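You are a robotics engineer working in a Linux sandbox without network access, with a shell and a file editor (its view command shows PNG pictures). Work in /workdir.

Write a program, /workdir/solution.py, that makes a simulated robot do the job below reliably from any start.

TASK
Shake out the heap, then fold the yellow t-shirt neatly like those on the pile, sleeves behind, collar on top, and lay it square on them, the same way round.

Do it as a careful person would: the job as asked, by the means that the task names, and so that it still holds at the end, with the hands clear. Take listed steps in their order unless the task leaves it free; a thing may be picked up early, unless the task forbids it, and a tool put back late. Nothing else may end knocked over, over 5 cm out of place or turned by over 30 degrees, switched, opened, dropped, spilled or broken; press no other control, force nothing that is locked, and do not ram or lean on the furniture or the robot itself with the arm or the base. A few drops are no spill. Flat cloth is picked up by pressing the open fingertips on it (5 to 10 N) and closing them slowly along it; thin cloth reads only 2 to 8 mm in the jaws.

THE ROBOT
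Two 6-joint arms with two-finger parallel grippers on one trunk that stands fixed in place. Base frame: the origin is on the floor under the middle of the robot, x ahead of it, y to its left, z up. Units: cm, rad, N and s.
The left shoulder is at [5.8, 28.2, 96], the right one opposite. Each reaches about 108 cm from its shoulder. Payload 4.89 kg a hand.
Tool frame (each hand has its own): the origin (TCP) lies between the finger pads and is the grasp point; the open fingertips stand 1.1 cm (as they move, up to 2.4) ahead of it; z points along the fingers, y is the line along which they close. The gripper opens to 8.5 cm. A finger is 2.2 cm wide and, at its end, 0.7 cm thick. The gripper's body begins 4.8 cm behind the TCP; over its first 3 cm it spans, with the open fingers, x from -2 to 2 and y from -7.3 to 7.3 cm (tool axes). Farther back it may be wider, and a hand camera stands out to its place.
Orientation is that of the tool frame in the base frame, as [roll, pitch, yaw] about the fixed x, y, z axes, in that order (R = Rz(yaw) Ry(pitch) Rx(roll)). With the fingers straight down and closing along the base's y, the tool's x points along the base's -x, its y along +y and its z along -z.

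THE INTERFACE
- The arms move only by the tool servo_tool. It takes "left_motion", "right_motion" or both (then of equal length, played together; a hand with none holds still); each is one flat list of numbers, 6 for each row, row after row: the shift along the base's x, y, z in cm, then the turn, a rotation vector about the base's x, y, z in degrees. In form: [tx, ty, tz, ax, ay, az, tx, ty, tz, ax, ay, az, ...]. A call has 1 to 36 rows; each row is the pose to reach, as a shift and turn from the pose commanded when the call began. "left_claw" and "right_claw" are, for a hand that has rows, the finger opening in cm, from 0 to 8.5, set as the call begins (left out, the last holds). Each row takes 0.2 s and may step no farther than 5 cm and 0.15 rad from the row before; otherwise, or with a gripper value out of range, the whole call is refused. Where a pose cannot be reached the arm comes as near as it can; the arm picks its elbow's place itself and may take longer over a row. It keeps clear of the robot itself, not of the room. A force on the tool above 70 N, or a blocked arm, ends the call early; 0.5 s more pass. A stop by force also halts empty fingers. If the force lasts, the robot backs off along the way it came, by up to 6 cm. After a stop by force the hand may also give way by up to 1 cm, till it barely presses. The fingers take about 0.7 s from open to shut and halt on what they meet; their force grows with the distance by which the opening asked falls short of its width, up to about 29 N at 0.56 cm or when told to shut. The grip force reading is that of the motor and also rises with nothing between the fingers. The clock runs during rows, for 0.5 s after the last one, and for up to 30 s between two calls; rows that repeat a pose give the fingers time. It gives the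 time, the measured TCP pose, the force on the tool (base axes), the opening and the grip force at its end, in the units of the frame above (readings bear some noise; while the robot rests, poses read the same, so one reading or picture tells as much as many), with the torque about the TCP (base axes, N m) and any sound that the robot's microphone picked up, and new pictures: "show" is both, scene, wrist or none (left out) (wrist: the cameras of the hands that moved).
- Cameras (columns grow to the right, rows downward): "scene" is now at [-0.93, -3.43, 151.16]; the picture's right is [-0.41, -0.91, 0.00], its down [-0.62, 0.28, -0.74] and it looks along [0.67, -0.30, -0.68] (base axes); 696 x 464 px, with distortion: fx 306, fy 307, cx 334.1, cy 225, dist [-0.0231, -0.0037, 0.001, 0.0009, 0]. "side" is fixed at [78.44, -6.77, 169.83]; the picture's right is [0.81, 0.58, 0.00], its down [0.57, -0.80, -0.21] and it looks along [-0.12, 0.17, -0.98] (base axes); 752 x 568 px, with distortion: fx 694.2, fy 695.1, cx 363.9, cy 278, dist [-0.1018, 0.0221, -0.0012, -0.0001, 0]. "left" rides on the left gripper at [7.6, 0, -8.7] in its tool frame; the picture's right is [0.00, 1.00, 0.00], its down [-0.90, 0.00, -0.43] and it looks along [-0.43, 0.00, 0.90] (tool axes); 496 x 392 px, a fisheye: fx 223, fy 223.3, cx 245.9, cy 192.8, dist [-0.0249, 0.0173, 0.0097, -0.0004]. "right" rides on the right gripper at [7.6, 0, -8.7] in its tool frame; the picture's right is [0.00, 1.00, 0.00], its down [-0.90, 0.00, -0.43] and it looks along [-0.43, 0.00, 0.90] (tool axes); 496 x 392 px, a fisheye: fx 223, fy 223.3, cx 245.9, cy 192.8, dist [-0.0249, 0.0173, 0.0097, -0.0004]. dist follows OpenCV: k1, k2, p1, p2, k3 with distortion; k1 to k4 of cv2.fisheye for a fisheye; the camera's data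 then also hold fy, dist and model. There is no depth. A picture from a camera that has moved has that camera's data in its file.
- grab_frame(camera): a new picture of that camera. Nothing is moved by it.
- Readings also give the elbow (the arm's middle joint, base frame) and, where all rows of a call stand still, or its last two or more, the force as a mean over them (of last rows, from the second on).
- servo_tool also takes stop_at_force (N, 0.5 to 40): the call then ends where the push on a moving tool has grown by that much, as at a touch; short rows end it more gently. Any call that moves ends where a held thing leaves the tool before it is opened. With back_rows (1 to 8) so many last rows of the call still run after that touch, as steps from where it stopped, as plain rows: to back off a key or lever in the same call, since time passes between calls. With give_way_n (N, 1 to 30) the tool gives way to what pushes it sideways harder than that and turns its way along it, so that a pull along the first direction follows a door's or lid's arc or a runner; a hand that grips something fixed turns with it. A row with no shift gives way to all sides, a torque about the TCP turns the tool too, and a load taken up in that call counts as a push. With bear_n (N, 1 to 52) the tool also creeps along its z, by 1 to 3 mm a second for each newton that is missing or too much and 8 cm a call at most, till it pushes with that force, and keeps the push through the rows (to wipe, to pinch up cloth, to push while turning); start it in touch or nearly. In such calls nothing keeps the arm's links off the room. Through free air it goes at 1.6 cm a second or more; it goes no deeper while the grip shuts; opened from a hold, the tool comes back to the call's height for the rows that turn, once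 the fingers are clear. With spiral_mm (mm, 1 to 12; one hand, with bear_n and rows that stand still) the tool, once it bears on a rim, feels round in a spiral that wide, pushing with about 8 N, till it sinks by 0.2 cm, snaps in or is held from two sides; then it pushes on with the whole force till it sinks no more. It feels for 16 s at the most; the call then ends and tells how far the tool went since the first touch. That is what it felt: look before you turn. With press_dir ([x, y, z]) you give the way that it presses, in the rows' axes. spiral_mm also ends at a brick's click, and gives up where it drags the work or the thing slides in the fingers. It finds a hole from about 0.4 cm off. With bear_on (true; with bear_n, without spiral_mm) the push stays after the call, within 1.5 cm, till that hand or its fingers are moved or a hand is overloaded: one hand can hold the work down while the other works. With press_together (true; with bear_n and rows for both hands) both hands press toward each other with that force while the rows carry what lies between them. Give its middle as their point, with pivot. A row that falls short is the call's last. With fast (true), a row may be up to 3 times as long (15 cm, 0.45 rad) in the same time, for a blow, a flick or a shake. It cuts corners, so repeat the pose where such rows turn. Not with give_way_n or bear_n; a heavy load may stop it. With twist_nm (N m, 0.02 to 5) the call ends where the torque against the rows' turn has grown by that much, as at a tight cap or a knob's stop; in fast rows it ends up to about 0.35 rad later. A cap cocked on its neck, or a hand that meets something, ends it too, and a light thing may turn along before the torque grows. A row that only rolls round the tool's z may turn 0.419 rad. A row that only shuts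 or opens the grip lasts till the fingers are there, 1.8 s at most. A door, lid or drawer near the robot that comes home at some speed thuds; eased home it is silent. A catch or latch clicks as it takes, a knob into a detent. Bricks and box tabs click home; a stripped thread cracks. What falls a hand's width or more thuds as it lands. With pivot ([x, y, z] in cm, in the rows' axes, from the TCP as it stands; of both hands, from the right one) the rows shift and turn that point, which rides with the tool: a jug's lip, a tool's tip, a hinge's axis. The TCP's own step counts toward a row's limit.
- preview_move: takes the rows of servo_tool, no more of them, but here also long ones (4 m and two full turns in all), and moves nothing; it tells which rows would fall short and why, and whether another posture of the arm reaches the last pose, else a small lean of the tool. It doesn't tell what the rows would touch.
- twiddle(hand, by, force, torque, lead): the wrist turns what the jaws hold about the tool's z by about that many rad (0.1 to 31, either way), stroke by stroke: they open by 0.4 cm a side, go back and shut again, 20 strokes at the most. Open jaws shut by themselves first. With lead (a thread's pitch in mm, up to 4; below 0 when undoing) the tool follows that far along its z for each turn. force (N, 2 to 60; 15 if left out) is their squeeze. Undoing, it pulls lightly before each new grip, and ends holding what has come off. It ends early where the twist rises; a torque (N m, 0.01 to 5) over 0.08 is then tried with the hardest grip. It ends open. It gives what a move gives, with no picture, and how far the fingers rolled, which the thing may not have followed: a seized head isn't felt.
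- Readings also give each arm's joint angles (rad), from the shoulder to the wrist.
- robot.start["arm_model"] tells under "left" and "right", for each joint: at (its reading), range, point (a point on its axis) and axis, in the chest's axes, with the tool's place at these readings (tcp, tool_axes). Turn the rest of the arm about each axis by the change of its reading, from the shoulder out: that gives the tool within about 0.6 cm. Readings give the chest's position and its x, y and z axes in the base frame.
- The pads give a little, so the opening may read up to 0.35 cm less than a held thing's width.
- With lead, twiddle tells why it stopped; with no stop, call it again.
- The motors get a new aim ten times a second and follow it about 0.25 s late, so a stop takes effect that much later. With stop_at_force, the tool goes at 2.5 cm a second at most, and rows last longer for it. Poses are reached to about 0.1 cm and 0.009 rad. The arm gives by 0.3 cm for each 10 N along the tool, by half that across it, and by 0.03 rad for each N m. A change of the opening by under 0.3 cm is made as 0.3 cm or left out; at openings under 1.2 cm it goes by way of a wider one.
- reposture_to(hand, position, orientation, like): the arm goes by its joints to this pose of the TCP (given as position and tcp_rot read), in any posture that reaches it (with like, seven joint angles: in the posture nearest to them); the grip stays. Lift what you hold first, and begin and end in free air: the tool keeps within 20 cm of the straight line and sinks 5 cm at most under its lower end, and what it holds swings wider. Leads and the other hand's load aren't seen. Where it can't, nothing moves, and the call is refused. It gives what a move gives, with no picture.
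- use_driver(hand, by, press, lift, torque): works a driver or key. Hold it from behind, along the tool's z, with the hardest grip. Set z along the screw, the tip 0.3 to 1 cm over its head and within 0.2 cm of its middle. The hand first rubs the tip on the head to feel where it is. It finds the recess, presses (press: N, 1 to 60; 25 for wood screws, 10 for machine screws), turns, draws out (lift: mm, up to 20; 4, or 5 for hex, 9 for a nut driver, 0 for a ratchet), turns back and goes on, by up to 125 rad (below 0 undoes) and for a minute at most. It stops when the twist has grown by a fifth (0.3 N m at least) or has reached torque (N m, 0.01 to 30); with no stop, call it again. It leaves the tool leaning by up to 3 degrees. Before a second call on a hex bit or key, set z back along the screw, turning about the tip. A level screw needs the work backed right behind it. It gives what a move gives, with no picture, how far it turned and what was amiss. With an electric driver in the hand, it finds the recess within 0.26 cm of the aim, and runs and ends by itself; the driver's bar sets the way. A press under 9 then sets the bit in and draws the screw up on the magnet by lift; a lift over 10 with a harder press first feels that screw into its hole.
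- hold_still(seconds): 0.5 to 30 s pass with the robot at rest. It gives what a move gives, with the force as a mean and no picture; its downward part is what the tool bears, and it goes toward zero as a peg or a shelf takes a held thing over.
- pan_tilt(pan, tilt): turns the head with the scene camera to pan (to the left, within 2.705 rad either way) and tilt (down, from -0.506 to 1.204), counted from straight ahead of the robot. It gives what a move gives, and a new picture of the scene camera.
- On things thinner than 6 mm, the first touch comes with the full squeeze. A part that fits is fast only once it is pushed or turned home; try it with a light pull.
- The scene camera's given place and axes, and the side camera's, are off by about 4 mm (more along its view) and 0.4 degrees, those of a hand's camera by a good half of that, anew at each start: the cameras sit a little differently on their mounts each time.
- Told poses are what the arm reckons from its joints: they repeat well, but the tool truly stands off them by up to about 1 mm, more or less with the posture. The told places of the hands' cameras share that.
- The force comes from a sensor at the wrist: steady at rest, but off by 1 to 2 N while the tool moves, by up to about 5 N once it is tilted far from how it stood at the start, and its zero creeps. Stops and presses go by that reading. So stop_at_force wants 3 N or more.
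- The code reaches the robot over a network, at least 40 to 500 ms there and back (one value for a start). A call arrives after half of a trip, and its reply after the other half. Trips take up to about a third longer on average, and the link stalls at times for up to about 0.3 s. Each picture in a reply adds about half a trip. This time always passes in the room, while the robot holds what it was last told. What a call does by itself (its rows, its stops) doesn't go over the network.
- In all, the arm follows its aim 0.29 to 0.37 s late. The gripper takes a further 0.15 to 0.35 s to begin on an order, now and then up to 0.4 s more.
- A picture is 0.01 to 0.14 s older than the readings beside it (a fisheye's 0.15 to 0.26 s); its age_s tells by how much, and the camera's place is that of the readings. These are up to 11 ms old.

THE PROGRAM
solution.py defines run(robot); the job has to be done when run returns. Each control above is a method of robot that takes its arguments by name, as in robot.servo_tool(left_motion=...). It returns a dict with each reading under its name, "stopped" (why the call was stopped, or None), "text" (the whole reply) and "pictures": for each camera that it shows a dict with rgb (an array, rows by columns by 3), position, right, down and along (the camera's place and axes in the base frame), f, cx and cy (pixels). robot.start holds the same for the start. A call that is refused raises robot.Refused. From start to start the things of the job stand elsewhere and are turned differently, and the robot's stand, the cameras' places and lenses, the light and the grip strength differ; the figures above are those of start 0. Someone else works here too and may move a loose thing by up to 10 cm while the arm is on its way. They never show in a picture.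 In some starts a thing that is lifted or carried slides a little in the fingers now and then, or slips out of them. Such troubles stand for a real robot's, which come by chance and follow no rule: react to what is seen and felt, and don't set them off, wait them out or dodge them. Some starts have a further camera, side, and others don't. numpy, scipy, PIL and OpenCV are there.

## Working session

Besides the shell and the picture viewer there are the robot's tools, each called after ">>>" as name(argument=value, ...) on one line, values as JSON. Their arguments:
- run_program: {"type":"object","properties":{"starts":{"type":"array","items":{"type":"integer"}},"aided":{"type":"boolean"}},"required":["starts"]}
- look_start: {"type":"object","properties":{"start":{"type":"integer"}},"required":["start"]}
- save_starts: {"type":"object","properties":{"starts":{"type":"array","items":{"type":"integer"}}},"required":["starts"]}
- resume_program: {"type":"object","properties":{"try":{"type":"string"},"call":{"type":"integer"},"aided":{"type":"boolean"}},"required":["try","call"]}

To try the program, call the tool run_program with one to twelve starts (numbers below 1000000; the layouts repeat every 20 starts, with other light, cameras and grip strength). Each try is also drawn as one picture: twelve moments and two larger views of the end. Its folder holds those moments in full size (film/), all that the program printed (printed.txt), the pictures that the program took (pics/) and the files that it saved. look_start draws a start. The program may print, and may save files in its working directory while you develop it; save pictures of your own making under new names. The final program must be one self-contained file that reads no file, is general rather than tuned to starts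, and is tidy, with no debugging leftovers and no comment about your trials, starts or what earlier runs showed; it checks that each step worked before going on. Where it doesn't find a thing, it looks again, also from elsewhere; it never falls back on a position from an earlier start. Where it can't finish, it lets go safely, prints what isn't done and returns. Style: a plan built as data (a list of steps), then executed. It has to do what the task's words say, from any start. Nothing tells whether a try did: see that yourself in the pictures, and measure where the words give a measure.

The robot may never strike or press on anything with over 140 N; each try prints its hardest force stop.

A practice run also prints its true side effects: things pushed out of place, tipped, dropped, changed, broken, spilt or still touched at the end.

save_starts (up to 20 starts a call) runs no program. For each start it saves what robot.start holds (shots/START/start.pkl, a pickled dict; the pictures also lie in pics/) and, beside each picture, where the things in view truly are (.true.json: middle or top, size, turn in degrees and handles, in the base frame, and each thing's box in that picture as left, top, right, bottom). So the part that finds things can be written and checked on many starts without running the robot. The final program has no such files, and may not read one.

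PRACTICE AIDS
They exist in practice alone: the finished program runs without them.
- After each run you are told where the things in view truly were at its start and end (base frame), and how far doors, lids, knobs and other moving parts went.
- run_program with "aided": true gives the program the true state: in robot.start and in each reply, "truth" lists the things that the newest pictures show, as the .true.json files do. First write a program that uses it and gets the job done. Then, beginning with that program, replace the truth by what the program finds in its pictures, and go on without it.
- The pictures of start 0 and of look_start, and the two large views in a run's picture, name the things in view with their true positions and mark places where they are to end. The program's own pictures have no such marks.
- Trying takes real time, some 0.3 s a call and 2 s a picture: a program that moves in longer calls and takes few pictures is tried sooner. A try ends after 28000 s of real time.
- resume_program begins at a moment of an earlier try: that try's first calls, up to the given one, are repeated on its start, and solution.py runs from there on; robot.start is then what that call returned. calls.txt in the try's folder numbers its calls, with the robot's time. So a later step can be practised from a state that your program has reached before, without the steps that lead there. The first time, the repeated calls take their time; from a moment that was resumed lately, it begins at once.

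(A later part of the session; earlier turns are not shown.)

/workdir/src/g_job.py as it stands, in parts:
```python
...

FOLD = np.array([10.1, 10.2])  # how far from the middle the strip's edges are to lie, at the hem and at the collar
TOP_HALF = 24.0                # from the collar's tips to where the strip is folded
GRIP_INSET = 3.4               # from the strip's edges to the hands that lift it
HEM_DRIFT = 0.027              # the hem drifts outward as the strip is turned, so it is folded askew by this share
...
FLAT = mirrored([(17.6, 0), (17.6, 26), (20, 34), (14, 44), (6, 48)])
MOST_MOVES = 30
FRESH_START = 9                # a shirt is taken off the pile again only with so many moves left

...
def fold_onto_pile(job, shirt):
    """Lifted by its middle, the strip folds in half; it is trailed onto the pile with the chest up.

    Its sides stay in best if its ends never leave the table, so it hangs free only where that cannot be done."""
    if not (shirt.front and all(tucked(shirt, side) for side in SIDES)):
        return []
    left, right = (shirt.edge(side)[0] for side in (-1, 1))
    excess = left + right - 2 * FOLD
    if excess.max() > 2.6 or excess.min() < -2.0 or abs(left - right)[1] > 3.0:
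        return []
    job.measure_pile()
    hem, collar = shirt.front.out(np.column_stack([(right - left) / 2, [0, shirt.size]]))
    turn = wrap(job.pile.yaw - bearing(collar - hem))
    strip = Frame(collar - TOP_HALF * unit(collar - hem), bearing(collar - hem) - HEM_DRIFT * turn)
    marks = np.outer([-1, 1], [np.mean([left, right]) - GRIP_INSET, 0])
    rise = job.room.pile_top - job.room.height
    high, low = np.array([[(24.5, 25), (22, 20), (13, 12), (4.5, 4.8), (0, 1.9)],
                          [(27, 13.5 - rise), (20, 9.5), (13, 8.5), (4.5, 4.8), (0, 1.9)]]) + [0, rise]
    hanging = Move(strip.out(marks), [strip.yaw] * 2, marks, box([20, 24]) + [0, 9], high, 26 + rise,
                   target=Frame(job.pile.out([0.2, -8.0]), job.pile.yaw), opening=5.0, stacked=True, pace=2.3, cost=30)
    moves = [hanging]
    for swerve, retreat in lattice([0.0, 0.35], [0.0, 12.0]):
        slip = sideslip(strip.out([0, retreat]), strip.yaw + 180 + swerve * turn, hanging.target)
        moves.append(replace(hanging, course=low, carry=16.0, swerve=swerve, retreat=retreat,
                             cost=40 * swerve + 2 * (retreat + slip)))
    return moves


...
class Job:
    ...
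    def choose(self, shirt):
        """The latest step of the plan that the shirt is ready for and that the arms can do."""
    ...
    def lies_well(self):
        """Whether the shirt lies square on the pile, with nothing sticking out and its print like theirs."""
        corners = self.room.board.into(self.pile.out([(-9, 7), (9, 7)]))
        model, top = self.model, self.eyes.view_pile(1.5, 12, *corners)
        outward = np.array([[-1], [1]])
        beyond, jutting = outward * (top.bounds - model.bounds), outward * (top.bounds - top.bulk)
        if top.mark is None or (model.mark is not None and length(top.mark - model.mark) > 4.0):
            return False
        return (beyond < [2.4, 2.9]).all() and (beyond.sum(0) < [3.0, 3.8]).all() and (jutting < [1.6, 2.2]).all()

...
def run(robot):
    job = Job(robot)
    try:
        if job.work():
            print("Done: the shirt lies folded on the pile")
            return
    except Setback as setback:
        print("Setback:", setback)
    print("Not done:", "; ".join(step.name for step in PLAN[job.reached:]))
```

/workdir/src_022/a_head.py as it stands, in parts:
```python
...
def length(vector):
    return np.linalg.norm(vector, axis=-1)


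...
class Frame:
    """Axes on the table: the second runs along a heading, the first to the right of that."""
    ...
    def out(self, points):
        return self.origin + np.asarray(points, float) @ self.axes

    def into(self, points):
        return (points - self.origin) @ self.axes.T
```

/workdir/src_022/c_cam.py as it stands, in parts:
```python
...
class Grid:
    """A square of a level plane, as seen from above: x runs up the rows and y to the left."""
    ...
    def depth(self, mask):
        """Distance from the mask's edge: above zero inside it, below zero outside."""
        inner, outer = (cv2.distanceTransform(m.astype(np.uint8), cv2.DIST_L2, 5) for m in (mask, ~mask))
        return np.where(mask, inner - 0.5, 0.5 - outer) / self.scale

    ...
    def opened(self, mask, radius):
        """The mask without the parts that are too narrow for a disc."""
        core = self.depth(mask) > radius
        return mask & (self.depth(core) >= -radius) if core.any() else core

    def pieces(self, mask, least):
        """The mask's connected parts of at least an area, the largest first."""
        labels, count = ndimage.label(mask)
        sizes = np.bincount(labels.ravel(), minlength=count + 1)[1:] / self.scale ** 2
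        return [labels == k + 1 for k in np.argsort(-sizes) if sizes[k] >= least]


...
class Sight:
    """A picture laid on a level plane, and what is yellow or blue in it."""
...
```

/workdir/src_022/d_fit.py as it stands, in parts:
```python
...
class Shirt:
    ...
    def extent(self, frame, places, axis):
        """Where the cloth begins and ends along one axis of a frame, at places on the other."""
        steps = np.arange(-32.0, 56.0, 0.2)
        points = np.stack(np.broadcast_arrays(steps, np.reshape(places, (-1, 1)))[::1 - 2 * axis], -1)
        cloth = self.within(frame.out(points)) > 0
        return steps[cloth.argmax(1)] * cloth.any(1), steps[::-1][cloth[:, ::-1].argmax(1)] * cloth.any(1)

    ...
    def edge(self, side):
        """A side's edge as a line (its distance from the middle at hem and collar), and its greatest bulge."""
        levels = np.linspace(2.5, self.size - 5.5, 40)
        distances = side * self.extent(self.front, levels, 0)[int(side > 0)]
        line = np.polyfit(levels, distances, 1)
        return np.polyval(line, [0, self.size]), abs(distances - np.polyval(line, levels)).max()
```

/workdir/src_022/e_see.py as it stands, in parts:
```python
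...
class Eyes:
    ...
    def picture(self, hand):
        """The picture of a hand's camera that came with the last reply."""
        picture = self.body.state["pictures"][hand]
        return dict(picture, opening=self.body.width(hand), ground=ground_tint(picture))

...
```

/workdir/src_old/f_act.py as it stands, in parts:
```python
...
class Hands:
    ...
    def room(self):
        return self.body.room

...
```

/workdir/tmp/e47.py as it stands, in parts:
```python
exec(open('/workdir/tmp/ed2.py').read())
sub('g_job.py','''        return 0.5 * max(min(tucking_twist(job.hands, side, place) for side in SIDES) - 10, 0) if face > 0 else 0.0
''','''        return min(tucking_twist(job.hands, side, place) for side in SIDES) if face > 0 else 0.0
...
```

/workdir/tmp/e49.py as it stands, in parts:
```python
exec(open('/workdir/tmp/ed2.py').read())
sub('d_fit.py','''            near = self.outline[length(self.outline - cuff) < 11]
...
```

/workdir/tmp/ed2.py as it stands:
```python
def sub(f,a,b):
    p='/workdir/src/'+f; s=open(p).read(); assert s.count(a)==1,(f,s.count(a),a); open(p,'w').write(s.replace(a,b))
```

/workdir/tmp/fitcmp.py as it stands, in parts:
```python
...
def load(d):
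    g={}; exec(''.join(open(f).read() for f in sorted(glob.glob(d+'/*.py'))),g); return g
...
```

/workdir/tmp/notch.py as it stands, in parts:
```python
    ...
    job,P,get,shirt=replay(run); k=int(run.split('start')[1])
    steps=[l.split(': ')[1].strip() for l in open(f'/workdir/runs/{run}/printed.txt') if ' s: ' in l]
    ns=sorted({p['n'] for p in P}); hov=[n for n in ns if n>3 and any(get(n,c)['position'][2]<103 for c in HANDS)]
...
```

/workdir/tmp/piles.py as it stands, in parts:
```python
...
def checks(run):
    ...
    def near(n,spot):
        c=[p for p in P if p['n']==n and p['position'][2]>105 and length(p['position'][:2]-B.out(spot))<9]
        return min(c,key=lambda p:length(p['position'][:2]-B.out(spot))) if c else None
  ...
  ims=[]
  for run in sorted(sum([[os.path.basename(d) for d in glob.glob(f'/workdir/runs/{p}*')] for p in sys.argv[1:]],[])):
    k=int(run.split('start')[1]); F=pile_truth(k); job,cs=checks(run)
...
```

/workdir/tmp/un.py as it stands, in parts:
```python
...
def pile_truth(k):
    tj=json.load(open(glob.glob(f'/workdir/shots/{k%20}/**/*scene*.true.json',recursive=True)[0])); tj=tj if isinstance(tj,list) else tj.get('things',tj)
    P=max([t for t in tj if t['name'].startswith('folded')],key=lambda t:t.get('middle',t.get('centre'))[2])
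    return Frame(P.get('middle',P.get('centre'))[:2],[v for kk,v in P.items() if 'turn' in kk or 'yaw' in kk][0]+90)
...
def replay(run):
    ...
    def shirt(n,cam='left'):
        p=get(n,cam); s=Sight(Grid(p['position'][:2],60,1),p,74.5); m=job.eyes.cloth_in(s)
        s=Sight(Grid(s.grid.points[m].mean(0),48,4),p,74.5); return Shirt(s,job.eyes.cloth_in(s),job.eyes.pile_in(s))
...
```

View /workdir/tmp/piles.png

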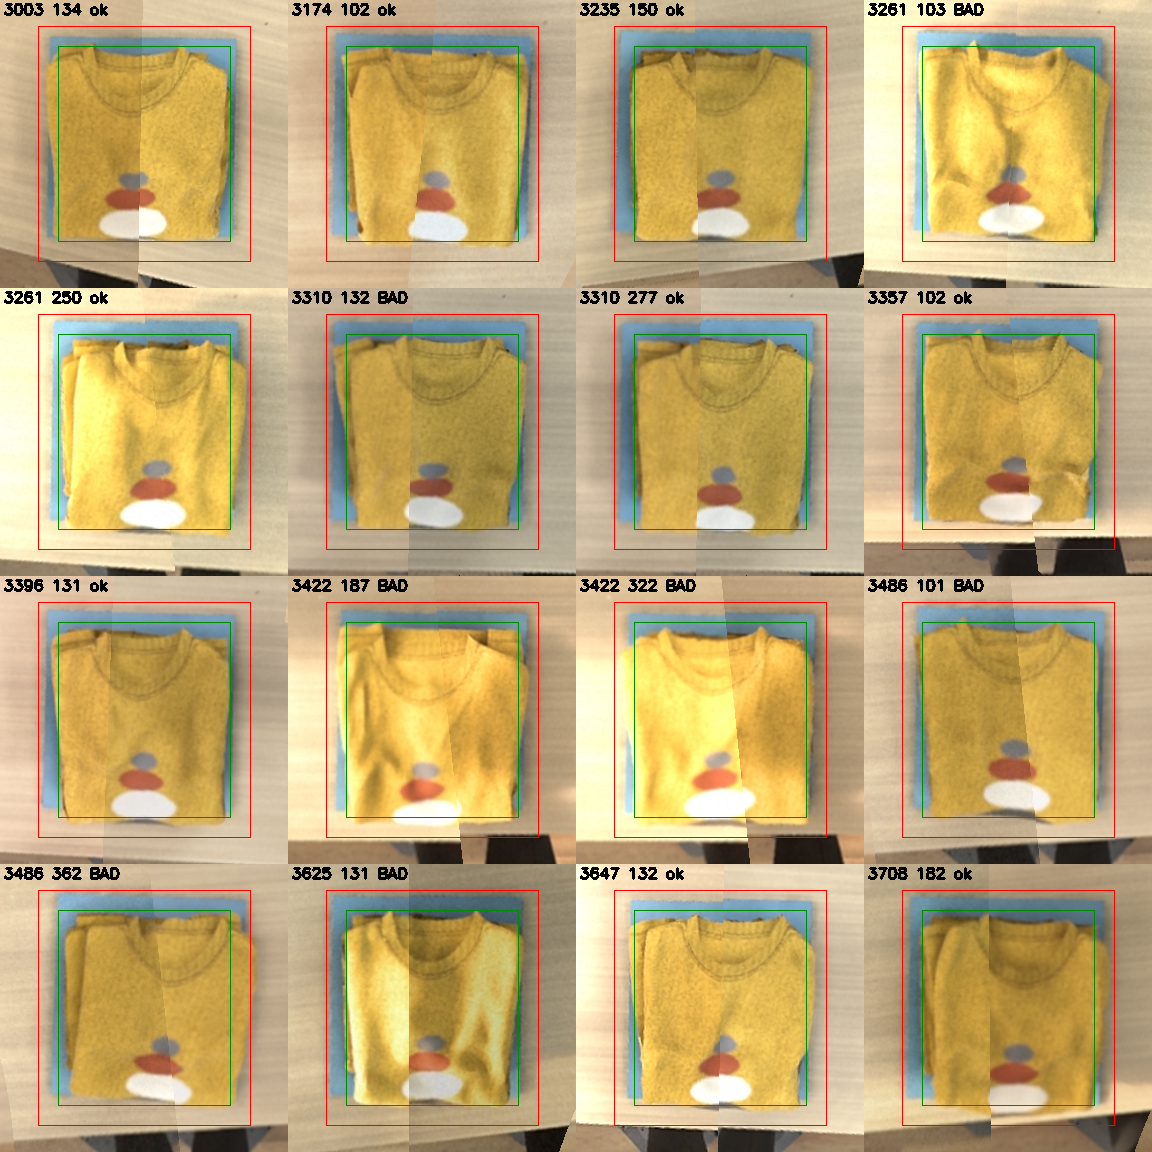

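```bash
cd /workdir && cat > tmp/taper.py <<'EOF'
__name__='x'; exec(open('/workdir/tmp/piles.py').read())
rows=[]
runs=sorted(sum([[os.path.basename(d) for d in glob.glob(f'/workdir/runs/{p}*')] for p in ('019','020','021','022')],[]))[int(sys.argv[1])::2]
for run in runs:
    if 'onto the pile\n' not in open(f'/workdir/runs/{run}/printed.txt').read().split('Not done')[0]: continue
    k=int(run.split('start')[1]); F=pile_truth(k); job,cs=checks(run); _,P,get,shirt=replay(run)
    for pm,pa,pb in cs:
        S=None
        for p in sorted([p for p in P if pm['n']-5<=p['n']<pm['n'] and p['position'][2]>103],key=lambda p:(-p['n'],length(p['position'][:2]-[76,F.origin[1]]))):
            try: s=shirt(p['n'],p['cam'])
            except Exception: continue
            if s.front and s.area<1200 and s.grid.depth(np.pad(s.sight.seen[1:-1,1:-1],1))[s.mask].min()>0.7: S=s; break
        if S is None: print(k,'no strip'); continue
        lv=[3,12,24,32,38,42]; l,r=S.extent(S.front,lv,0)
        sights=[Sight(Grid(F.origin,22,5),p,80.6) for p in (pa,pb)]; g=sights[0].grid
        y=np.choose(np.argmin([length(g.points-s.picture['position'][:2])+1e3*~s.seen for s in sights],0),[s.yellow for s in sights])
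        m=ndimage.binary_fill_holes(g.pieces(g.opened(y&(abs(F.into(g.points)).max(-1)<17),0.6),100)[0]); c=F.into(g.points[m])
        prof=np.array([(c[abs(c[:,1]-v)<0.6,0].min(),c[abs(c[:,1]-v)<0.6,0].max()) for v in (-9,-3,3,6,8.5)])
        sm=Sight(g,pm,78.6); mm=F.into(g.points[g.pieces(g.opened(sm.yellow&(abs(F.into(g.points)).max(-1)<15),0.6),100)[0]])
        mp=np.array([(mm[abs(mm[:,1]-v)<0.6,0].min(),mm[abs(mm[:,1]-v)<0.6,0].max()) for v in (-9,0,8.5)])
        rows.append(dict(k=k,n=pa['n'],l=l,r=r,prof=prof,v=(c[:,1].min(),c[:,1].max()),mp=mp,mv=(mm[:,1].min(),mm[:,1].max()),yaw=S.front.yaw,size=S.size,e=[S.edge(-1)[0],S.edge(1)[0]]))
pickle.dump(rows,open(f'/workdir/tmp/taper{sys.argv[1]}.pkl','wb'))
EOF
(OMP_NUM_THREADS=1 python3 tmp/taper.py 0 & OMP_NUM_THREADS=1 python3 tmp/taper.py 1; wait); python3 - <<'EOF'
import pickle,numpy as np
np.set_printoptions(precision=1,suppress=True,linewidth=220)
R=sorted(sum([pickle.load(open(f'/workdir/tmp/taper{k}.pkl','rb')) for k in (0,1)],[]),key=lambda r:(r['k'],r['n']))
for r in R: print(r['k'],r['n'],'yaw%4.0f'%r['yaw'],'stripL',-r['l'][[0,2,4,5]],'R',r['r'][[0,2,4,5]],'| L',-r['prof'][:,0],'R',r['prof'][:,1],'v',np.array(r['v']))
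A=lambda f:np.array([f(r) for r in R])
for name,f in (('strip width',lambda r:r['r']-r['l']),('strip L',lambda r:-r['l']),('strip R',lambda r:r['r']),('result width',lambda r:r['prof'][:,1]-r['prof'][:,0]),('res L',lambda r:-r['prof'][:,0]),('res R',lambda r:r['prof'][:,1]),('v',lambda r:r['v']),('model L',lambda r:-r['mp'][:,0]),('model R',lambda r:r['mp'][:,1]),('model v',lambda r:r['mv'])):
    print(name,A(f).mean(0),'+-',A(f).std(0))
EOF
```

```text
1000 106 yaw -89 stripL [8.8 9.4 9.6 9.4] R [10.6 10.8 11.6 11.8] | L [10.9 11.3 12.1 12.2 12.1] R [ 9.3  9.7 10.1 10.   9.9] v [-12.7  11.7]
1001 104 yaw -89 stripL [9.8 9.8 9.4 9.2] R [ 9.6  9.6 10.4 10.6] | L [ 9.7  9.9 10.2 10.6 10.8] R [10.  10.8 11.1 11.3 11.7] v [-11.5  12.4]
1003 103 yaw -82 stripL [ 9.4  9.8 10.  10. ] R [10.2  9.8 10.4 10.6] | L [10.2 11.  11.7 11.8 11.6] R [ 9.2  9.9 10.1 10.1 10. ] v [-13.   11.9]
1004 135 yaw -81 stripL [10.4 10.6 10.6 10.4] R [ 9.8  9.6 10.  10. ] | L [ 9.7  9.6 10.1 10.5 10.8] R [ 9.7 10.5 11.3 11.7 11.7] v [-11.9  12.1]
1006 103 yaw -89 stripL [8.8 9.8 9.8 9.6] R [10.2 10.6 10.8 10.6] | L [10.6 11.  11.7 12.1 12.1] R [9.1 9.4 9.8 9.6 9.8] v [-11.5  12.6]
1007 133 yaw -83 stripL [ 8.6  9.8 10.  10. ] R [10.6 10.4 10.4 10.4] | L [10.3 10.5 11.3 11.7 11.8] R [ 9.8 10.3 10.8 10.8 10.4] v [-11.9  12.3]
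1008 133 yaw -83 stripL [9.  9.2 9.4 9.6] R [11.  10.2 10.6 10.2] | L [ 7.9  8.6 11.  11.1 11.2] R [10.3 10.8 11.  11.2 11.2] v [-12.   11.8]
1009 133 yaw -89 stripL [8.8 9.2 9.6 9.6] R [10.2 10.2 10.4 10.2] | L [10.2 10.3 10.6 10.4 10.4] R [ 9.3 10.1 11.2 11.6 11.6] v [-12.2  11.6]
1010 105 yaw -87 stripL [10.6 10.6 10.4 10.6] R [ 8.4  9.4 10.  10.2] | L [ 9.  10.4 10.7 11.3 11.7] R [10.1 10.5 10.9 10.9 11. ] v [-11.7  11.9]
1010 210 yaw -88 stripL [10.4 10.2 10.4 10.4] R [ 9.8 10.2  9.6  9.8] | L [10.  10.8 11.4 11.7 11.9] R [10.8 10.4 10.5 10.3 10.1] v [-11.7  12.8]
1011 101 yaw -80 stripL [10.8 10.2  9.8  9.8] R [ 9.6 10.4 11.2 11.2] | L [ 9.1  9.7 10.3 10.8 10.9] R [10.7 11.3 11.1 11.4 11.5] v [-12.8  11.2]
1012 103 yaw -80 stripL [10.   9.6  9.6  9.4] R [ 9.6 10.2 10.8 11. ] | L [ 9.9 10.3 10.8 11.4 11.6] R [ 9.6 10.2 10.9 11.1 11. ] v [-12.4  11.4]
1014 164 yaw -96 stripL [11.  10.6 10.2 10. ] R [ 9.6 10.6 11.4 11.8] | L [ 9.7 10.3 11.1 11.4 11.5] R [10.7 11.7 12.5 12.8 12.9] v [-11.4  12.5]
1015 103 yaw  82 stripL [ 9.8 10.6 11.2 11. ] R [10.2  9.8  9.8  9.4] | L [10.5 10.6 10.7 10.8 10.9] R [10.5 11.7 12.4 12.4 12.6] v [-11.7  12.9]
1016 104 yaw -89 stripL [ 9.4 10.  10.2 10.4] R [10.4 10.2 10.4 10.2] | L [ 9.9 10.6 10.6 10.7 11.4] R [10.2 10.2 10.8 11.  10.8] v [-12.8  11.5]
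1017 136 yaw -82 stripL [10.2  9.2  9.2  9. ] R [10.2 10.4 10.4 10.2] | L [8.6 9.2 9.4 9.4 9.4] R [11.4 12.  12.2 12.4 12.2] v [-12.8  11.8]
1018 105 yaw -81 stripL [9.4 9.8 9.6 9.8] R [10.2 10.2 10.8 11. ] | L [10.5 10.9 11.5 11.4 11.1] R [ 9.3 10.5 11.5 11.8 11.7] v [-13.2  11.7]
1019 102 yaw -95 stripL [10.  10.2 10.   9.8] R [10.2 10.4 10.8 11.2] | L [ 9.6  9.7 10.1 10.5 10.6] R [ 9.8 11.  11.7 12.3 12.2] v [-12.1  11.8]
1022 133 yaw -81 stripL [9.8 9.  9.4 9.2] R [11.  11.  11.  10.8] | L [ 9.6 10.2 10.4 10.8 11. ] R [ 9.6 10.4 11.2 11.4 10.8] v [-12.2  11.6]
1053 297 yaw -91 stripL [8.2 8.8 8.8 8.6] R [11.  11.2 10.8 10.2] | L [10.4 10.2 10.3 10.3 10.3] R [10.5 11.3 12.4 12.1 11.1] v [-13.3  11.9]
1073 189 yaw -97 stripL [ 9.6 10.  10.4 10.8] R [ 9.8 10.  10.   9.8] | L [ 9.7 10.5 11.5 11.8 11.9] R [10.8 11.5 11.5 11.9 10.9] v [-11.7  12.1]
2010 104 yaw -89 stripL [8.6 9.6 9.8 9.6] R [10.6 10.6 11.  11.2] | L [11.4 11.6 11.9 12.1 11.9] R [8.8 9.6 9.9 9.7 9.5] v [-13.   11.3]
2011 134 yaw -89 stripL [8.6 9.4 9.6 9.6] R [10.  10.2 10.2 10. ] | L [ 8.9  9.7 11.3 11.8 11.7] R [10.5 10.1 10.5 10.6 10.5] v [-12.4  11.7]
2014 134 yaw -90 stripL [9.2 9.8 9.8 9.8] R [10.4 10.2 10.4 10.2] | L [ 9.1  9.9 10.5 10.4 10.5] R [ 9.9 11.5 12.3 12.6 12.3] v [-13.1  11.7]
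3003 134 yaw -81 stripL [9.4 9.4 9.  9. ] R [10.4 10.8 11.2 11.4] | L [11.1 11.2 11.9 12.1 12.2] R [ 9.1 10.1 10.5 10.5 10.1] v [-11.8  12.3]
3174 102 yaw -89 stripL [ 9.6  9.8 10.   9.8] R [10.4 10.  10.4 10.4] | L [ 9.1 10.3 10.5 10.6 10.7] R [10.3 10.9 11.5 11.6 11.7] v [-12.5  11.8]
3235 150 yaw  77 stripL [11.4 10.   9.8  9.6] R [ 8.8  9.8 10.6 11. ] | L [10.4 11.  11.1 11.1 11.2] R [ 9.2 10.1 11.  11.2 11.5] v [-11.9  11.7]
3261 103 yaw -89 stripL [ 9.   9.8 10.  10. ] R [10.2 10.6 11.6 11.6] | L [ 9.7  9.7 10.2 11.  11. ] R [10.6 11.5 11.9 12.5 11.4] v [-12.1  12.3]
3261 250 yaw  91 stripL [10.4 10.  10.  10. ] R [ 9.4 10.  10.2 10. ] | L [ 9.3 10.  10.2 10.2 10.1] R [10.8 11.7 12.3 12.5 12.4] v [-12.7  11.3]
3310 132 yaw -92 stripL [9.2 9.8 9.8 9.8] R [11.  10.4 10.2 10. ] | L [ 9.6 10.5 11.3 11.9 11.9] R [ 9.3 10.4 11.3 11.3 11.5] v [-12.1  11.5]
3310 277 yaw -90 stripL [ 9.8 10.2  9.8  9.6] R [ 9.4  9.4  9.6 10. ] | L [ 9.6 10.5 10.7 10.7 10.9] R [ 9.7 10.4 10.7 11.1 11.3] v [-12.7  11.4]
3357 102 yaw -88 stripL [ 9.6 10.2 10.  10. ] R [ 9.4  9.8 10.4 10.4] | L [10.  10.  10.4 10.4 10.2] R [ 9.6 10.6 11.  11.2 11.4] v [-10.8  12.2]
3396 131 yaw -89 stripL [10.2 10.  10.  10. ] R [ 9.8  9.8 10.  10. ] | L [10.1 10.5 11.1 11.3 11.4] R [ 9.6  9.9 10.4 10.3 10.1] v [-12.9  11.2]
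3422 187 yaw -82 stripL [9.  9.2 9.6 9.6] R [10.6 11.2 11.2 11. ] | L [10.  10.6 11.4 11.6 11.6] R [10.2 10.6 11.6 11.8 11. ] v [-12.6  11.8]
3422 322 yaw -91 stripL [ 9.2  9.6 10.2 10.2] R [10.8 11.  11.  10.6] | L [10.  10.6 11.4 11.8 12.2] R [10.8 11.  11.4 11.2 10.8] v [-13.   11.2]
3486 101 yaw -89 stripL [10.2 10.4 10.2 10. ] R [ 9.8 10.2 10.8 11. ] | L [ 9.4  9.9 10.7 11.1 11.5] R [11.  11.1 10.8 11.  10.9] v [-12.6  12. ]
3486 362 yaw  84 stripL [10.2 10.2 10.2 10.4] R [9.2 9.4 9.4 9.4] | L [9.  9.7 9.7 9.7 9.6] R [11.4 12.8 13.8 13.8 13.5] v [-12.1  11.6]
3625 131 yaw -89 stripL [10.   9.6  9.6  9.8] R [ 9.6  9.8 10.4 10.2] | L [ 8.7  9.4 10.3 11.1 11.1] R [ 9.4 10.  10.7 11.2 11.1] v [-12.   11.7]
3647 132 yaw -84 stripL [ 8.4  9.  10.  10. ] R [11.8 10.6 10.4 10. ] | L [ 9.7 10.1 11.  11.1 11.4] R [ 9.5 11.1 11.6 11.6 10.8] v [-12.5  11.2]
3708 182 yaw  82 stripL [ 9.8  9.6 10.2 10.6] R [10.2 10.2 10.2 10. ] | L [ 9.2 10.6 10.8 10.7 10.9] R [10.6 11.8 12.4 12.3 11.6] v [-13.   11.3]
strip width [19.7 20.  20.  20.1 20.4 20.3] +- [0.5 0.4 0.4 0.5 0.5 0.6]
strip L [9.6 9.8 9.8 9.7 9.9 9.9] +- [0.7 0.6 0.5 0.4 0.4 0.5]
strip R [10.1 10.2 10.2 10.3 10.5 10.5] +- [0.6 0.6 0.5 0.5 0.5 0.6]
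result width [19.8 21.  22.1 22.5 22.4] +- [0.7 0.7 0.7 0.6 0.6]
res L [ 9.8 10.3 10.9 11.1 11.2] +- [0.7 0.6 0.6 0.7 0.7]
res R [10.  10.7 11.3 11.4 11.2] +- [0.7 0.7 0.8 0.9 0.9]
v [-12.3  11.8] +- [0.6 0.4]
model L [9.1 9.7 9.5] +- [0.4 0.3 0.4]
model R [ 9.2 10.3 10. ] +- [0.3 0.3 0.3]
model v [-11.3  11. ] +- [0.3 0.3]
```

```bash
cd /workdir && cat tmp/dst.py; (OMP_NUM_THREADS=1 python3 tmp/dst.py $(ls runs | grep '^022' | head -6) > tmp/o1.txt 2>&1 & OMP_NUM_THREADS=1 python3 tmp/dst.py $(ls runs | grep '^022' | tail -6) > tmp/o2.txt 2>&1; wait); cat tmp/o1.txt tmp/o2.txt; python3 - <<'EOF'
import pickle,numpy as np
R=sum([pickle.load(open(f'/workdir/tmp/taper{k}.pkl','rb')) for k in (0,1)],[])
x=np.array([(r['r']-r['l'])[3:].mean() for r in R]); h=np.array([(r['r']-r['l'])[:2].mean() for r in R]); y=np.array([(r['prof'][:,1].max()-r['prof'][:,0].min()) for r in R])
print(np.polyfit(x,y,1),np.corrcoef(x,y)[0,1],np.linalg.lstsq(np.c_[x,h,np.ones(len(x))],y,rcond=None)[0], y.mean(), y.std(), np.sort(y).round(1))
EOF
```

```text
exec(open('/workdir/tmp/un.py').read())
for run in sys.argv[1:]:
    job,P,get,shirt=replay(run); k=int(run.split('start')[1])
    ns=sorted({p['n'] for p in P if p['n']>30}); last=None; pend=None
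    for n in ns:
        T={c:tcp_pose(get(n,c),job) for c in HANDS}
        if all(get(n,c)['position'][2]<103 for c in HANDS):
            if pend and pend[3]: print(pend[0],'=>',pend[3])
            pend=None
            if last is not None:
                s=last; q={c:s.front.into(T[c][:2]+1.6*np.sin(np.radians(length(T[c][4:])))*unit(T[c][4:])) for c in HANDS}
                if abs(q['left'][1]-q['right'][1])>25:
                    hs=sorted(HANDS,key=lambda c:q[c][1]); side=int(np.sign(q['left'][0]))
                    kind='E' if s.edge(-side)[1]<1.3 and s.edge(-side)[0].max()<14 else 'D'
                    pend=[f"{k} {n} {kind} side{side:+d} at {s.front.out([0,23.5]).round()} yaw {s.front.yaw:.0f} "+' '.join(f"{c[0]}({side*q[c][0]:.1f},{q[c][1]-(s.size if i else 0):.1f}) tw{side*wrap(T[c][3]-s.front.yaw,180):.0f} l{length(T[c][4:]):.0f}" for i,c in enumerate(hs)),side,None,None]
            last=None; continue
        for cam in HANDS:
            if get(n,cam)['position'][2]<103 or length(T[cam][:2]-job.body.parked(cam)[:2])<1.5: continue
            try: s=shirt(n,cam)
            except Exception: s=None
            last=s if s is not None and s.front else None
            if pend and last: pend[3]=[np.round(x,1).tolist() for x in s.edge(pend[1])]
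    if pend and pend[3]: print(pend[0],'=>',pend[3])
3003 91 D side+1 at [79. 32.] yaw -68 l(9.6,1.7) tw-0 l0 r(9.9,-5.9) tw-1 l0 => [[10.0, 10.9], 0.2]
3003 106 E side-1 at [77.  5.] yaw -82 l(10.3,2.7) tw-0 l0 r(10.0,-4.8) tw0 l0 => [[9.6, 9.0], 0.4]
3174 57 D side+1 at [80. 14.] yaw -89 l(9.7,2.1) tw-0 l0 r(9.6,-5.2) tw0 l0 => [[9.8, 10.2], 0.3]
3174 73 E side-1 at [76.  8.] yaw -89 l(10.4,2.6) tw-0 l0 r(10.3,-4.7) tw0 l0 => [[9.7, 10.0], 0.2]
3235 108 D side-1 at [79. 11.] yaw 83 r(9.6,2.1) tw0 l0 l(9.8,-5.7) tw0 l0 => [[9.7, 9.7], 0.3]
3235 123 E side+1 at [68. 12.] yaw 75 r(10.6,3.0) tw0 l0 l(10.4,-5.1) tw0 l0 => [[10.4, 9.5], 0.2]
3261 59 D side+1 at [76. 35.] yaw -52 l(9.6,2.3) tw0 l0 r(9.5,-5.8) tw-15 l21 => [[9.2, 11.0], 0.4]
3261 74 E side-1 at [76.  9.] yaw -89 l(10.8,2.1) tw-0 l0 r(10.3,-5.0) tw-0 l0 => [[9.0, 10.4], 0.3]
3261 211 D side-1 at [87. 17.] yaw 89 r(9.6,1.9) tw0 l0 l(9.7,-5.7) tw0 l0 => [[9.0, 10.3], 0.2]
3261 224 E side+1 at [76. -1.] yaw 88 r(11.1,2.9) tw-0 l0 l(10.4,-5.4) tw0 l0 => [[9.6, 10.4], 0.3]
3310 90 D side+1 at [81. 16.] yaw -90 l(9.6,2.1) tw-0 l0 r(9.9,-4.9) tw-0 l0 => [[9.5, 9.6], 0.4]
3310 105 E side-1 at [76. 17.] yaw -90 l(10.7,2.7) tw-0 l0 r(10.4,-5.2) tw-0 l3 => [[9.5, 9.9], 0.3]
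3310 212 D side+1 at [89. 19.] yaw -103 l(6.4,2.4) tw-0 l0 r(9.9,-5.1) tw-0 l0 => [[11.9, 5.2], 2.4]
3310 224 D side-1 at [80. 17.] yaw -97 l(11.5,3.4) tw48 l0 r(11.1,-5.9) tw-55 l16 => [[11.7, 19.0], 4.1]
3310 239 D side+1 at [88. 16.] yaw -101 l(9.7,3.4) tw0 l0 r(9.9,-4.8) tw1 l0 => [[7.2, 9.9], 0.4]
3310 252 E side-1 at [75. 18.] yaw -87 l(12.2,3.0) tw-0 l0 r(10.4,-5.3) tw0 l3 => [[10.4, 9.7], 0.6]
3357 57 D side+1 at [68. 37.] yaw -44 l(9.5,2.0) tw-0 l0 r(9.5,-5.4) tw-0 l3 => [[9.2, 10.1], 0.2]
3357 73 E side-1 at [68.  8.] yaw -89 l(10.9,2.7) tw0 l0 r(10.4,-5.0) tw-0 l0 => [[-4.4, 17.9], 7.5]
3396 89 D side+1 at [81. 18.] yaw -92 l(9.7,2.5) tw0 l0 r(9.6,-5.5) tw-0 l0 => [[9.1, 9.6], 0.2]
3396 104 E side-1 at [77. 14.] yaw -89 l(10.9,2.6) tw-0 l0 r(10.6,-5.5) tw-1 l3 => [[10.3, 9.9], 0.3]
3422 145 D side-1 at [79. 14.] yaw -82 l(9.7,2.3) tw-0 l0 r(9.7,-5.9) tw0 l26 => [[8.8, 9.2], 0.3]
3422 159 E side+1 at [80. 11.] yaw -82 l(11.1,2.8) tw-0 l0 r(10.7,-5.3) tw-0 l0 => [[10.8, 11.3], 0.3]
3422 261 D side-1 at [78. 14.] yaw -84 l(9.5,2.1) tw0 l0 r(9.8,-5.4) tw0 l11 => [[8.3, 8.4], 0.5]
3422 274 E side+1 at [82. 10.] yaw -82 l(11.4,3.0) tw-0 l0 r(11.1,-5.2) tw-1 l0 => [[10.0, 12.0], 0.3]
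3422 282 E side+1 at [81. 10.] yaw -80 l(9.1,2.1) tw0 l0 r(9.7,-5.0) tw0 l0 => [[10.6, 10.7], 0.3]
3422 295 E side-1 at [70.  7.] yaw -91 l(9.9,2.8) tw-0 l0 r(10.1,-4.9) tw-0 l0 => [[9.3, 10.2], 0.2]
3486 57 D side+1 at [61. 42.] yaw -46 l(9.7,2.3) tw-0 l0 r(9.9,-5.2) tw-0 l0 => [[10.3, 10.5], 0.2]
3486 72 E side-1 at [80. 13.] yaw -90 l(10.0,2.7) tw-1 l0 r(10.3,-4.8) tw-0 l7 => [[10.5, 9.9], 0.5]
3486 324 D side-1 at [59. 40.] yaw 163 r(9.7,1.9) tw-8 l35 l(9.9,-4.7) tw-0 l0 => [[9.4, 10.2], 0.5]
3486 337 E side+1 at [77. -2.] yaw 83 r(10.6,2.8) tw-0 l0 l(10.2,-5.4) tw0 l0 => [[9.3, 9.5], 0.3]
3625 90 D side-1 at [79. 15.] yaw -92 l(9.6,2.3) tw0 l0 r(9.5,-5.0) tw0 l0 => [[9.1, 9.5], 0.3]
3625 104 E side+1 at [82.  8.] yaw -90 l(11.0,3.0) tw0 l0 r(10.6,-5.1) tw0 l0 => [[9.3, 10.5], 0.3]
3647 90 D side+1 at [64. 38.] yaw -46 l(9.7,2.1) tw0 l0 r(9.6,-5.1) tw0 l0 => [[10.1, 10.0], 0.2]
3647 105 E side-1 at [75.  3.] yaw -82 l(10.2,2.5) tw0 l0 r(10.3,-5.6) tw0 l0 => [[8.2, 10.2], 0.3]
3708 142 D side-1 at [83. 14.] yaw 90 r(9.7,2.8) tw1 l0 l(9.7,-5.5) tw0 l0 => [[9.5, 9.9], 0.3]
3708 155 E side+1 at [72. 16.] yaw 83 r(10.7,2.9) tw-0 l0 l(10.4,-5.2) tw-0 l0 => [[10.3, 10.0], 0.3]
[ 0.54231082 11.70928688] 0.4412599025489659 [0.48175549 0.25387448 7.89172368] 22.702831096072536 0.6041429578767588 [21.8 21.8 21.8 21.9 21.9 22.  22.2 22.2 22.3 22.3 22.3 22.4 22.4 22.4
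 22.4 22.4 22.4 22.5 22.5 22.6 22.6 22.7 22.7 22.7 22.7 22.7 22.7 22.8
 23.  23.1 23.3 23.4 23.4 23.4 23.5 23.5 23.5 23.6 23.7 24.4]
```

```bash
cd /workdir && python3 - <<'EOF'
exec(open('/workdir/tmp/ed2.py').read())
sub('g_job.py','''FOLD = np.array([10.1, 10.2])  # how far from the middle the strip's edges are to lie, at the hem and at the collar
''','''FOLD = np.array([9.7, 9.5])    # how far from the middle the strip's edges are to lie, at the hem and at the collar
''')
sub('g_job.py','GRIP_INSET = 3.4 ','GRIP_INSET = 3.0 ')
sub('g_job.py','''CONE = ''','''CHEST_DRIFT = 0.004            # so does the chest: the hands aim aside by so much for each degree of that turn
CONE = ''')
sub('g_job.py','''                   target=Frame(job.pile.out([0.2, -8.0]), job.pile.yaw), opening=5.0, stacked=True, pace=2.3, cost=30)
''','''                   target=target, opening=5.0, stacked=True, pace=2.3, cost=30)
''')
sub('g_job.py','''    rise = job.room.pile_top - job.room.height
''','''    target = Frame(job.pile.out([CHEST_DRIFT * turn, -8.0]), job.pile.yaw)
    rise = job.room.pile_top - job.room.height
''')
sub('g_job.py','swerve * turn, hanging.target)','swerve * turn, target)')
sub('g_job.py','(jutting < [1.6, 2.2])','(jutting < [2.0, 2.2])')
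sub('g_job.py','MOST_MOVES = 30','MOST_MOVES = 20')
sub('g_job.py','FRESH_START = 9 ','FRESH_START = 7 ')
EOF
sed -n 1,14p src/g_job.py; cp tmp/d0.txt tmp/d0_old.txt; cp tmp/d1.txt tmp/d1_old.txt; bash tmp/dryall.sh | sed -E 's/^([0-9]+) .*\| D /\1 D /' | cut -c1-190
```

```text
# ---------------------------------------------------------------- the job

FOLD = np.array([9.7, 9.5])    # how far from the middle the strip's edges are to lie, at the hem and at the collar
TOP_HALF = 24.0                # from the collar's tips to where the strip is folded
GRIP_INSET = 3.0               # from the strip's edges to the hands that lift it
HEM_DRIFT = 0.027              # the hem drifts outward as the strip is turned, so it is folded askew by this share
CHEST_DRIFT = 0.004            # so does the chest: the hands aim aside by so much for each degree of that turn
CONE = np.array([(0, -2), (9, 20), (8, 44), (-9, 44), (-10, 20)])
FLAT = mirrored([(17.6, 0), (17.6, 26), (20, 34), (14, 44), (6, 48)])
MOST_MOVES = 20
FRESH_START = 7                # a shirt is taken off the pile again only with so many moves left


0 D 98>90 [0/0 0/0] L36/0 m0.9 | E 89>89 [0/0 0/0] L0/0 m2.6 | F -3>91 [0/10 0/20] L40/20 m0.1 | at [79.  8.] sw0.0 r0.0 c0 -10,20 -5,25 0,30 -10,40 -10,20 -10,20 -10,20 -10,20 -10,20 -10,20
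1 D 113>90 [0/0 0/0] L36/0 m1.5 | E 89>89 [0/0 0/0] L0/0 m2.6 | F -3>93 [0/10 0/20] L30/20 m0.1 | at [78.  6.] sw0.0 r0.0 c0 -10,19 -5,25 -5,25 -10,30 -9,20 -10,20 -10,20 -10,20 -9,19 -9,19 
2 D 97>98 [0/0 0/10] L30/6 m1.1 | E 98>98 [0/0 0/0] L6/0 m2.3 | F 6>88 [0/0 0/29] L30/30 m0.9 | at [80. 10.] sw0.0 r0.0 c0 0,30 0,30 0,30 0,30 0,30 0,30 0,29 0,30 0,30 0,30 0,30 0,30 0,30 0,
3 D 113>98 [0/0 0/0] L42/0 m0.8 | E 97>97 [0/0 0/0] L0/0 m1.7 | F 4>103 [0/9 0/19] L25/20 m0.1 | at [79.  7.] sw0.0 r0.0 c0 -9,19 -9,19 -4,25 -9,19 -9,19 -10,20 -10,20 -10,20 -10,20 -10,20 -
4 D 150>90 [0/0 0/0] L24/0 m0.9 | E 89>89 [0/0 0/0] L0/0 m2.6 | F -3>88 [0/10 0/20] L25/20 m0.1 | at [72. -5.] sw0.0 r0.0 c0 -10,20 -10,20 -5,24 -10,20 -10,20 -10,20 -10,20 -10,20 -10,20 -10
5 D 90>90 [0/0 0/0] L30/0 m0.0 | E 89>89 [0/0 0/0] L0/0 m2.6 | F -3>82 [0/10 0/20] L20/20 m0.1 | at [75.  7.] sw0.0 r0.0 c0 -9,19 -9,19 -9,19 -9,19 -10,19 -10,20 -10,20 -10,20 -10,20 -10,20 
6 D 128>90 [0/0 0/0] L42/0 m1.3 | E 89>89 [0/0 0/0] L0/0 m2.6 | F -3>85 [0/5 0/20] L45/25 m0.1 | at [80.  8.] sw0.0 r0.0 c14 -5,20 -5,25 0,30 -5,44 -5,25 -5,25 -5,25 -5,25 -5,25 -5,25 -5,25 
7 D 135>90 [0/0 0/0] L24/0 m0.8 | E 89>89 [0/0 0/0] L0/0 m2.6 | F -3>92 [0/10 0/20] L30/20 m0.1 | at [76.  0.] sw0.0 r0.0 c2 -9,20 -4,25 0,30 -9,20 -10,20 -10,20 -9,20 -10,19 -10,20 -10,20 -
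8 D 90>98 [0/0 0/0] L54/0 m1.4 | E 97>97 [0/0 0/15] L15/6 m0.9 | F 5>83 [0/10 0/20] L40/20 m0.2 | at [78. 16.] sw0.0 r0.0 c1 -10,20 -10,20 -10,20 -10,40 -10,20 -10,19 -10,20 -10,20 -10,20 -1
9 D 90>90 [0/0 0/0] L30/0 m0.1 | E 89>89 [0/0 0/0] L0/0 m2.6 | F -3>99 [0/10 0/20] L25/20 m0.4 | at [76.  7.] sw0.0 r0.0 c0 -10,20 -10,20 -10,20 -10,25 -10,20 -10,20 -10,20 -10,20 -10,20 -10
10 D 90>90 [0/0 0/0] L48/0 m1.6 | E 89>89 [0/0 0/4] L5/0 m1.3 | F -3>90 [0/10 0/20] L45/20 m0.1 | at [80. 16.] sw0.0 r0.0 c0 -10,19 -10,19 -5,25 -10,45 -10,34 -10,20 -10,20 -9,20 -10,20 -10,
11 D 128>90 [0/0 0/0] L30/0 m1.0 | E 89>89 [0/0 0/0] L0/0 m2.6 | F -3>91 [0/10 0/20] L30/20 m0.1 | at [76.  2.] sw0.0 r0.0 c2 -10,20 -5,25 0,30 -10,20 -10,20 -9,20 -10,20 -10,20 -10,20 -10,2
12 D 135>98 [0/0 0/0] L54/0 m0.8 | E 97>97 [0/0 0/15] L15/6 m1.2 | F 5>92 [0/10 0/20] L35/20 m0.1 | at [79. 12.] swNone r0.0 c30 -10,20 -10,20 5,35 0,25 -10,20 -10,20 -10,20 -10,20 -10,20 -1
13 D 144>82 [0/0 30/30] L48/0 m-0.5 | E 82>82 [0/0 0/19] L20/12 m1.1 | F -8>76 [0/0 30/45] L45/45 m0.4 | at [72. 40.] swNone r0.0 c30 0,45 0,45 0,45 0,45 0,45 0,44 0,45 0,45 0,45 0,45 0,45 0
14 D 90>90 [0/0 0/0] L30/0 m0.0 | E 89>89 [0/0 0/0] L0/0 m2.6 | F -3>87 [0/10 0/20] L25/20 m0.1 | at [75.  8.] sw0.0 r0.0 c0 -10,20 -10,20 -10,20 -10,25 -10,20 -10,20 -10,20 -10,20 -10,19 -1
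15 D 82>90 [0/0 0/0] L12/0 m1.2 | E 91>91 [0/0 0/0] L0/0 m1.3 | F -2>80 [0/0 0/30] L45/30 m0.9 | at [80. 12.] sw0.0 r0.0 c0 0,30 0,30 0,30 0,45 0,30 0,30 0,30 0,30 0,30 0,30 0,30 0,30 0,30 0
16 D 90>90 [0/0 0/0] L42/0 m1.0 | E 89>89 [0/0 0/0] L0/0 m1.7 | F -3>92 [0/10 0/20] L45/20 m0.1 | at [79. 13.] sw0.0 r0.0 c0 -10,20 -10,20 -5,25 -10,45 -10,30 -10,19 -10,20 -10,20 -10,20 -10
17 D 97>98 [0/0 0/0] L24/0 m0.9 | E 98>98 [0/0 0/0] L0/0 m1.3 | F 6>89 [0/0 0/30] L30/30 m0.9 | at [79.  8.] sw0.0 r0.0 c0 0,30 0,30 0,30 0,30 0,30 0,30 0,29 0,29 0,30 0,30 0,30 0,30 0,30 0,
18 D 90>90 [0/0 0/0] L48/0 m0.8 | E 89>89 [0/0 0/5] L5/0 m1.4 | F -3>87 [0/10 0/20] L45/20 m0.1 | at [77. 21.] sw0.0 r0.0 c0 -10,20 -10,20 -10,20 -10,45 -10,45 -10,29 -10,20 -10,20 -9,20 -9,
19 D 135>82 [0/0 7/15] L30/0 m1.0 | E 82>82 [0/0 0/0] L0/0 m2.6 | F -10>75 [0/10 0/20] L30/20 m0.1 | at [73. -2.] sw0.0 r0.0 c0 -10,20 -5,25 0,30 -10,20 -10,20 -10,20 -10,20 -10,20 -10,20 -1
```

```bash
cd /workdir && cat src/*.py > solution.py && python3 -m py_compile solution.py && awk 'length>120' solution.py | wc -l && wc -l solution.py && rm -rf src_023 && cp -r src src_023 && diff <(cat src_022/*.py) solution.py; python3 -c "
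import random
L=[0,4,9,11,12,13,18,19]
rest=[i for i in range(20) if i not in L]
L+=random.sample(rest,4)
random.shuffle(L)
print([4000+20*random.randrange(0,45)+l for l in L], L)"
```

```text
0
1664 solution.py
1331c1331
< FOLD = np.array([10.1, 10.2])  # how far from the middle the strip's edges are to lie, at the hem and at the collar
---
> FOLD = np.array([9.7, 9.5])    # how far from the middle the strip's edges are to lie, at the hem and at the collar
1333c1333
< GRIP_INSET = 3.4               # from the strip's edges to the hands that lift it
---
> GRIP_INSET = 3.0               # from the strip's edges to the hands that lift it
1334a1335
> CHEST_DRIFT = 0.004            # so does the chest: the hands aim aside by so much for each degree of that turn
1337,1338c1338,1339
< MOST_MOVES = 30
< FRESH_START = 9                # a shirt is taken off the pile again only with so many moves left
---
> MOST_MOVES = 20
> FRESH_START = 7                # a shirt is taken off the pile again only with so many moves left
1519a1521
>     target = Frame(job.pile.out([CHEST_DRIFT * turn, -8.0]), job.pile.yaw)
1524c1526
<                    target=Frame(job.pile.out([0.2, -8.0]), job.pile.yaw), opening=5.0, stacked=True, pace=2.3, cost=30)
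---
>                    target=target, opening=5.0, stacked=True, pace=2.3, cost=30)
1527c1529
<         slip = sideslip(strip.out([0, retreat]), strip.yaw + 180 + swerve * turn, hanging.target)
---
>         slip = sideslip(strip.out([0, retreat]), strip.yaw + 180 + swerve * turn, target)
1621c1623
<         return (beyond < [2.4, 2.9]).all() and (beyond.sum(0) < [3.0, 3.8]).all() and (jutting < [1.6, 2.2]).all()
---
>         return (beyond < [2.4, 2.9]).all() and (beyond.sum(0) < [3.0, 3.8]).all() and (jutting < [2.0, 2.2]).all()
[4540, 4839, 4585, 4153, 4214, 4131, 4804, 4438, 4492, 4489, 4162, 4566] [0, 19, 5, 13, 14, 11, 4, 18, 12, 9, 2, 6]
```

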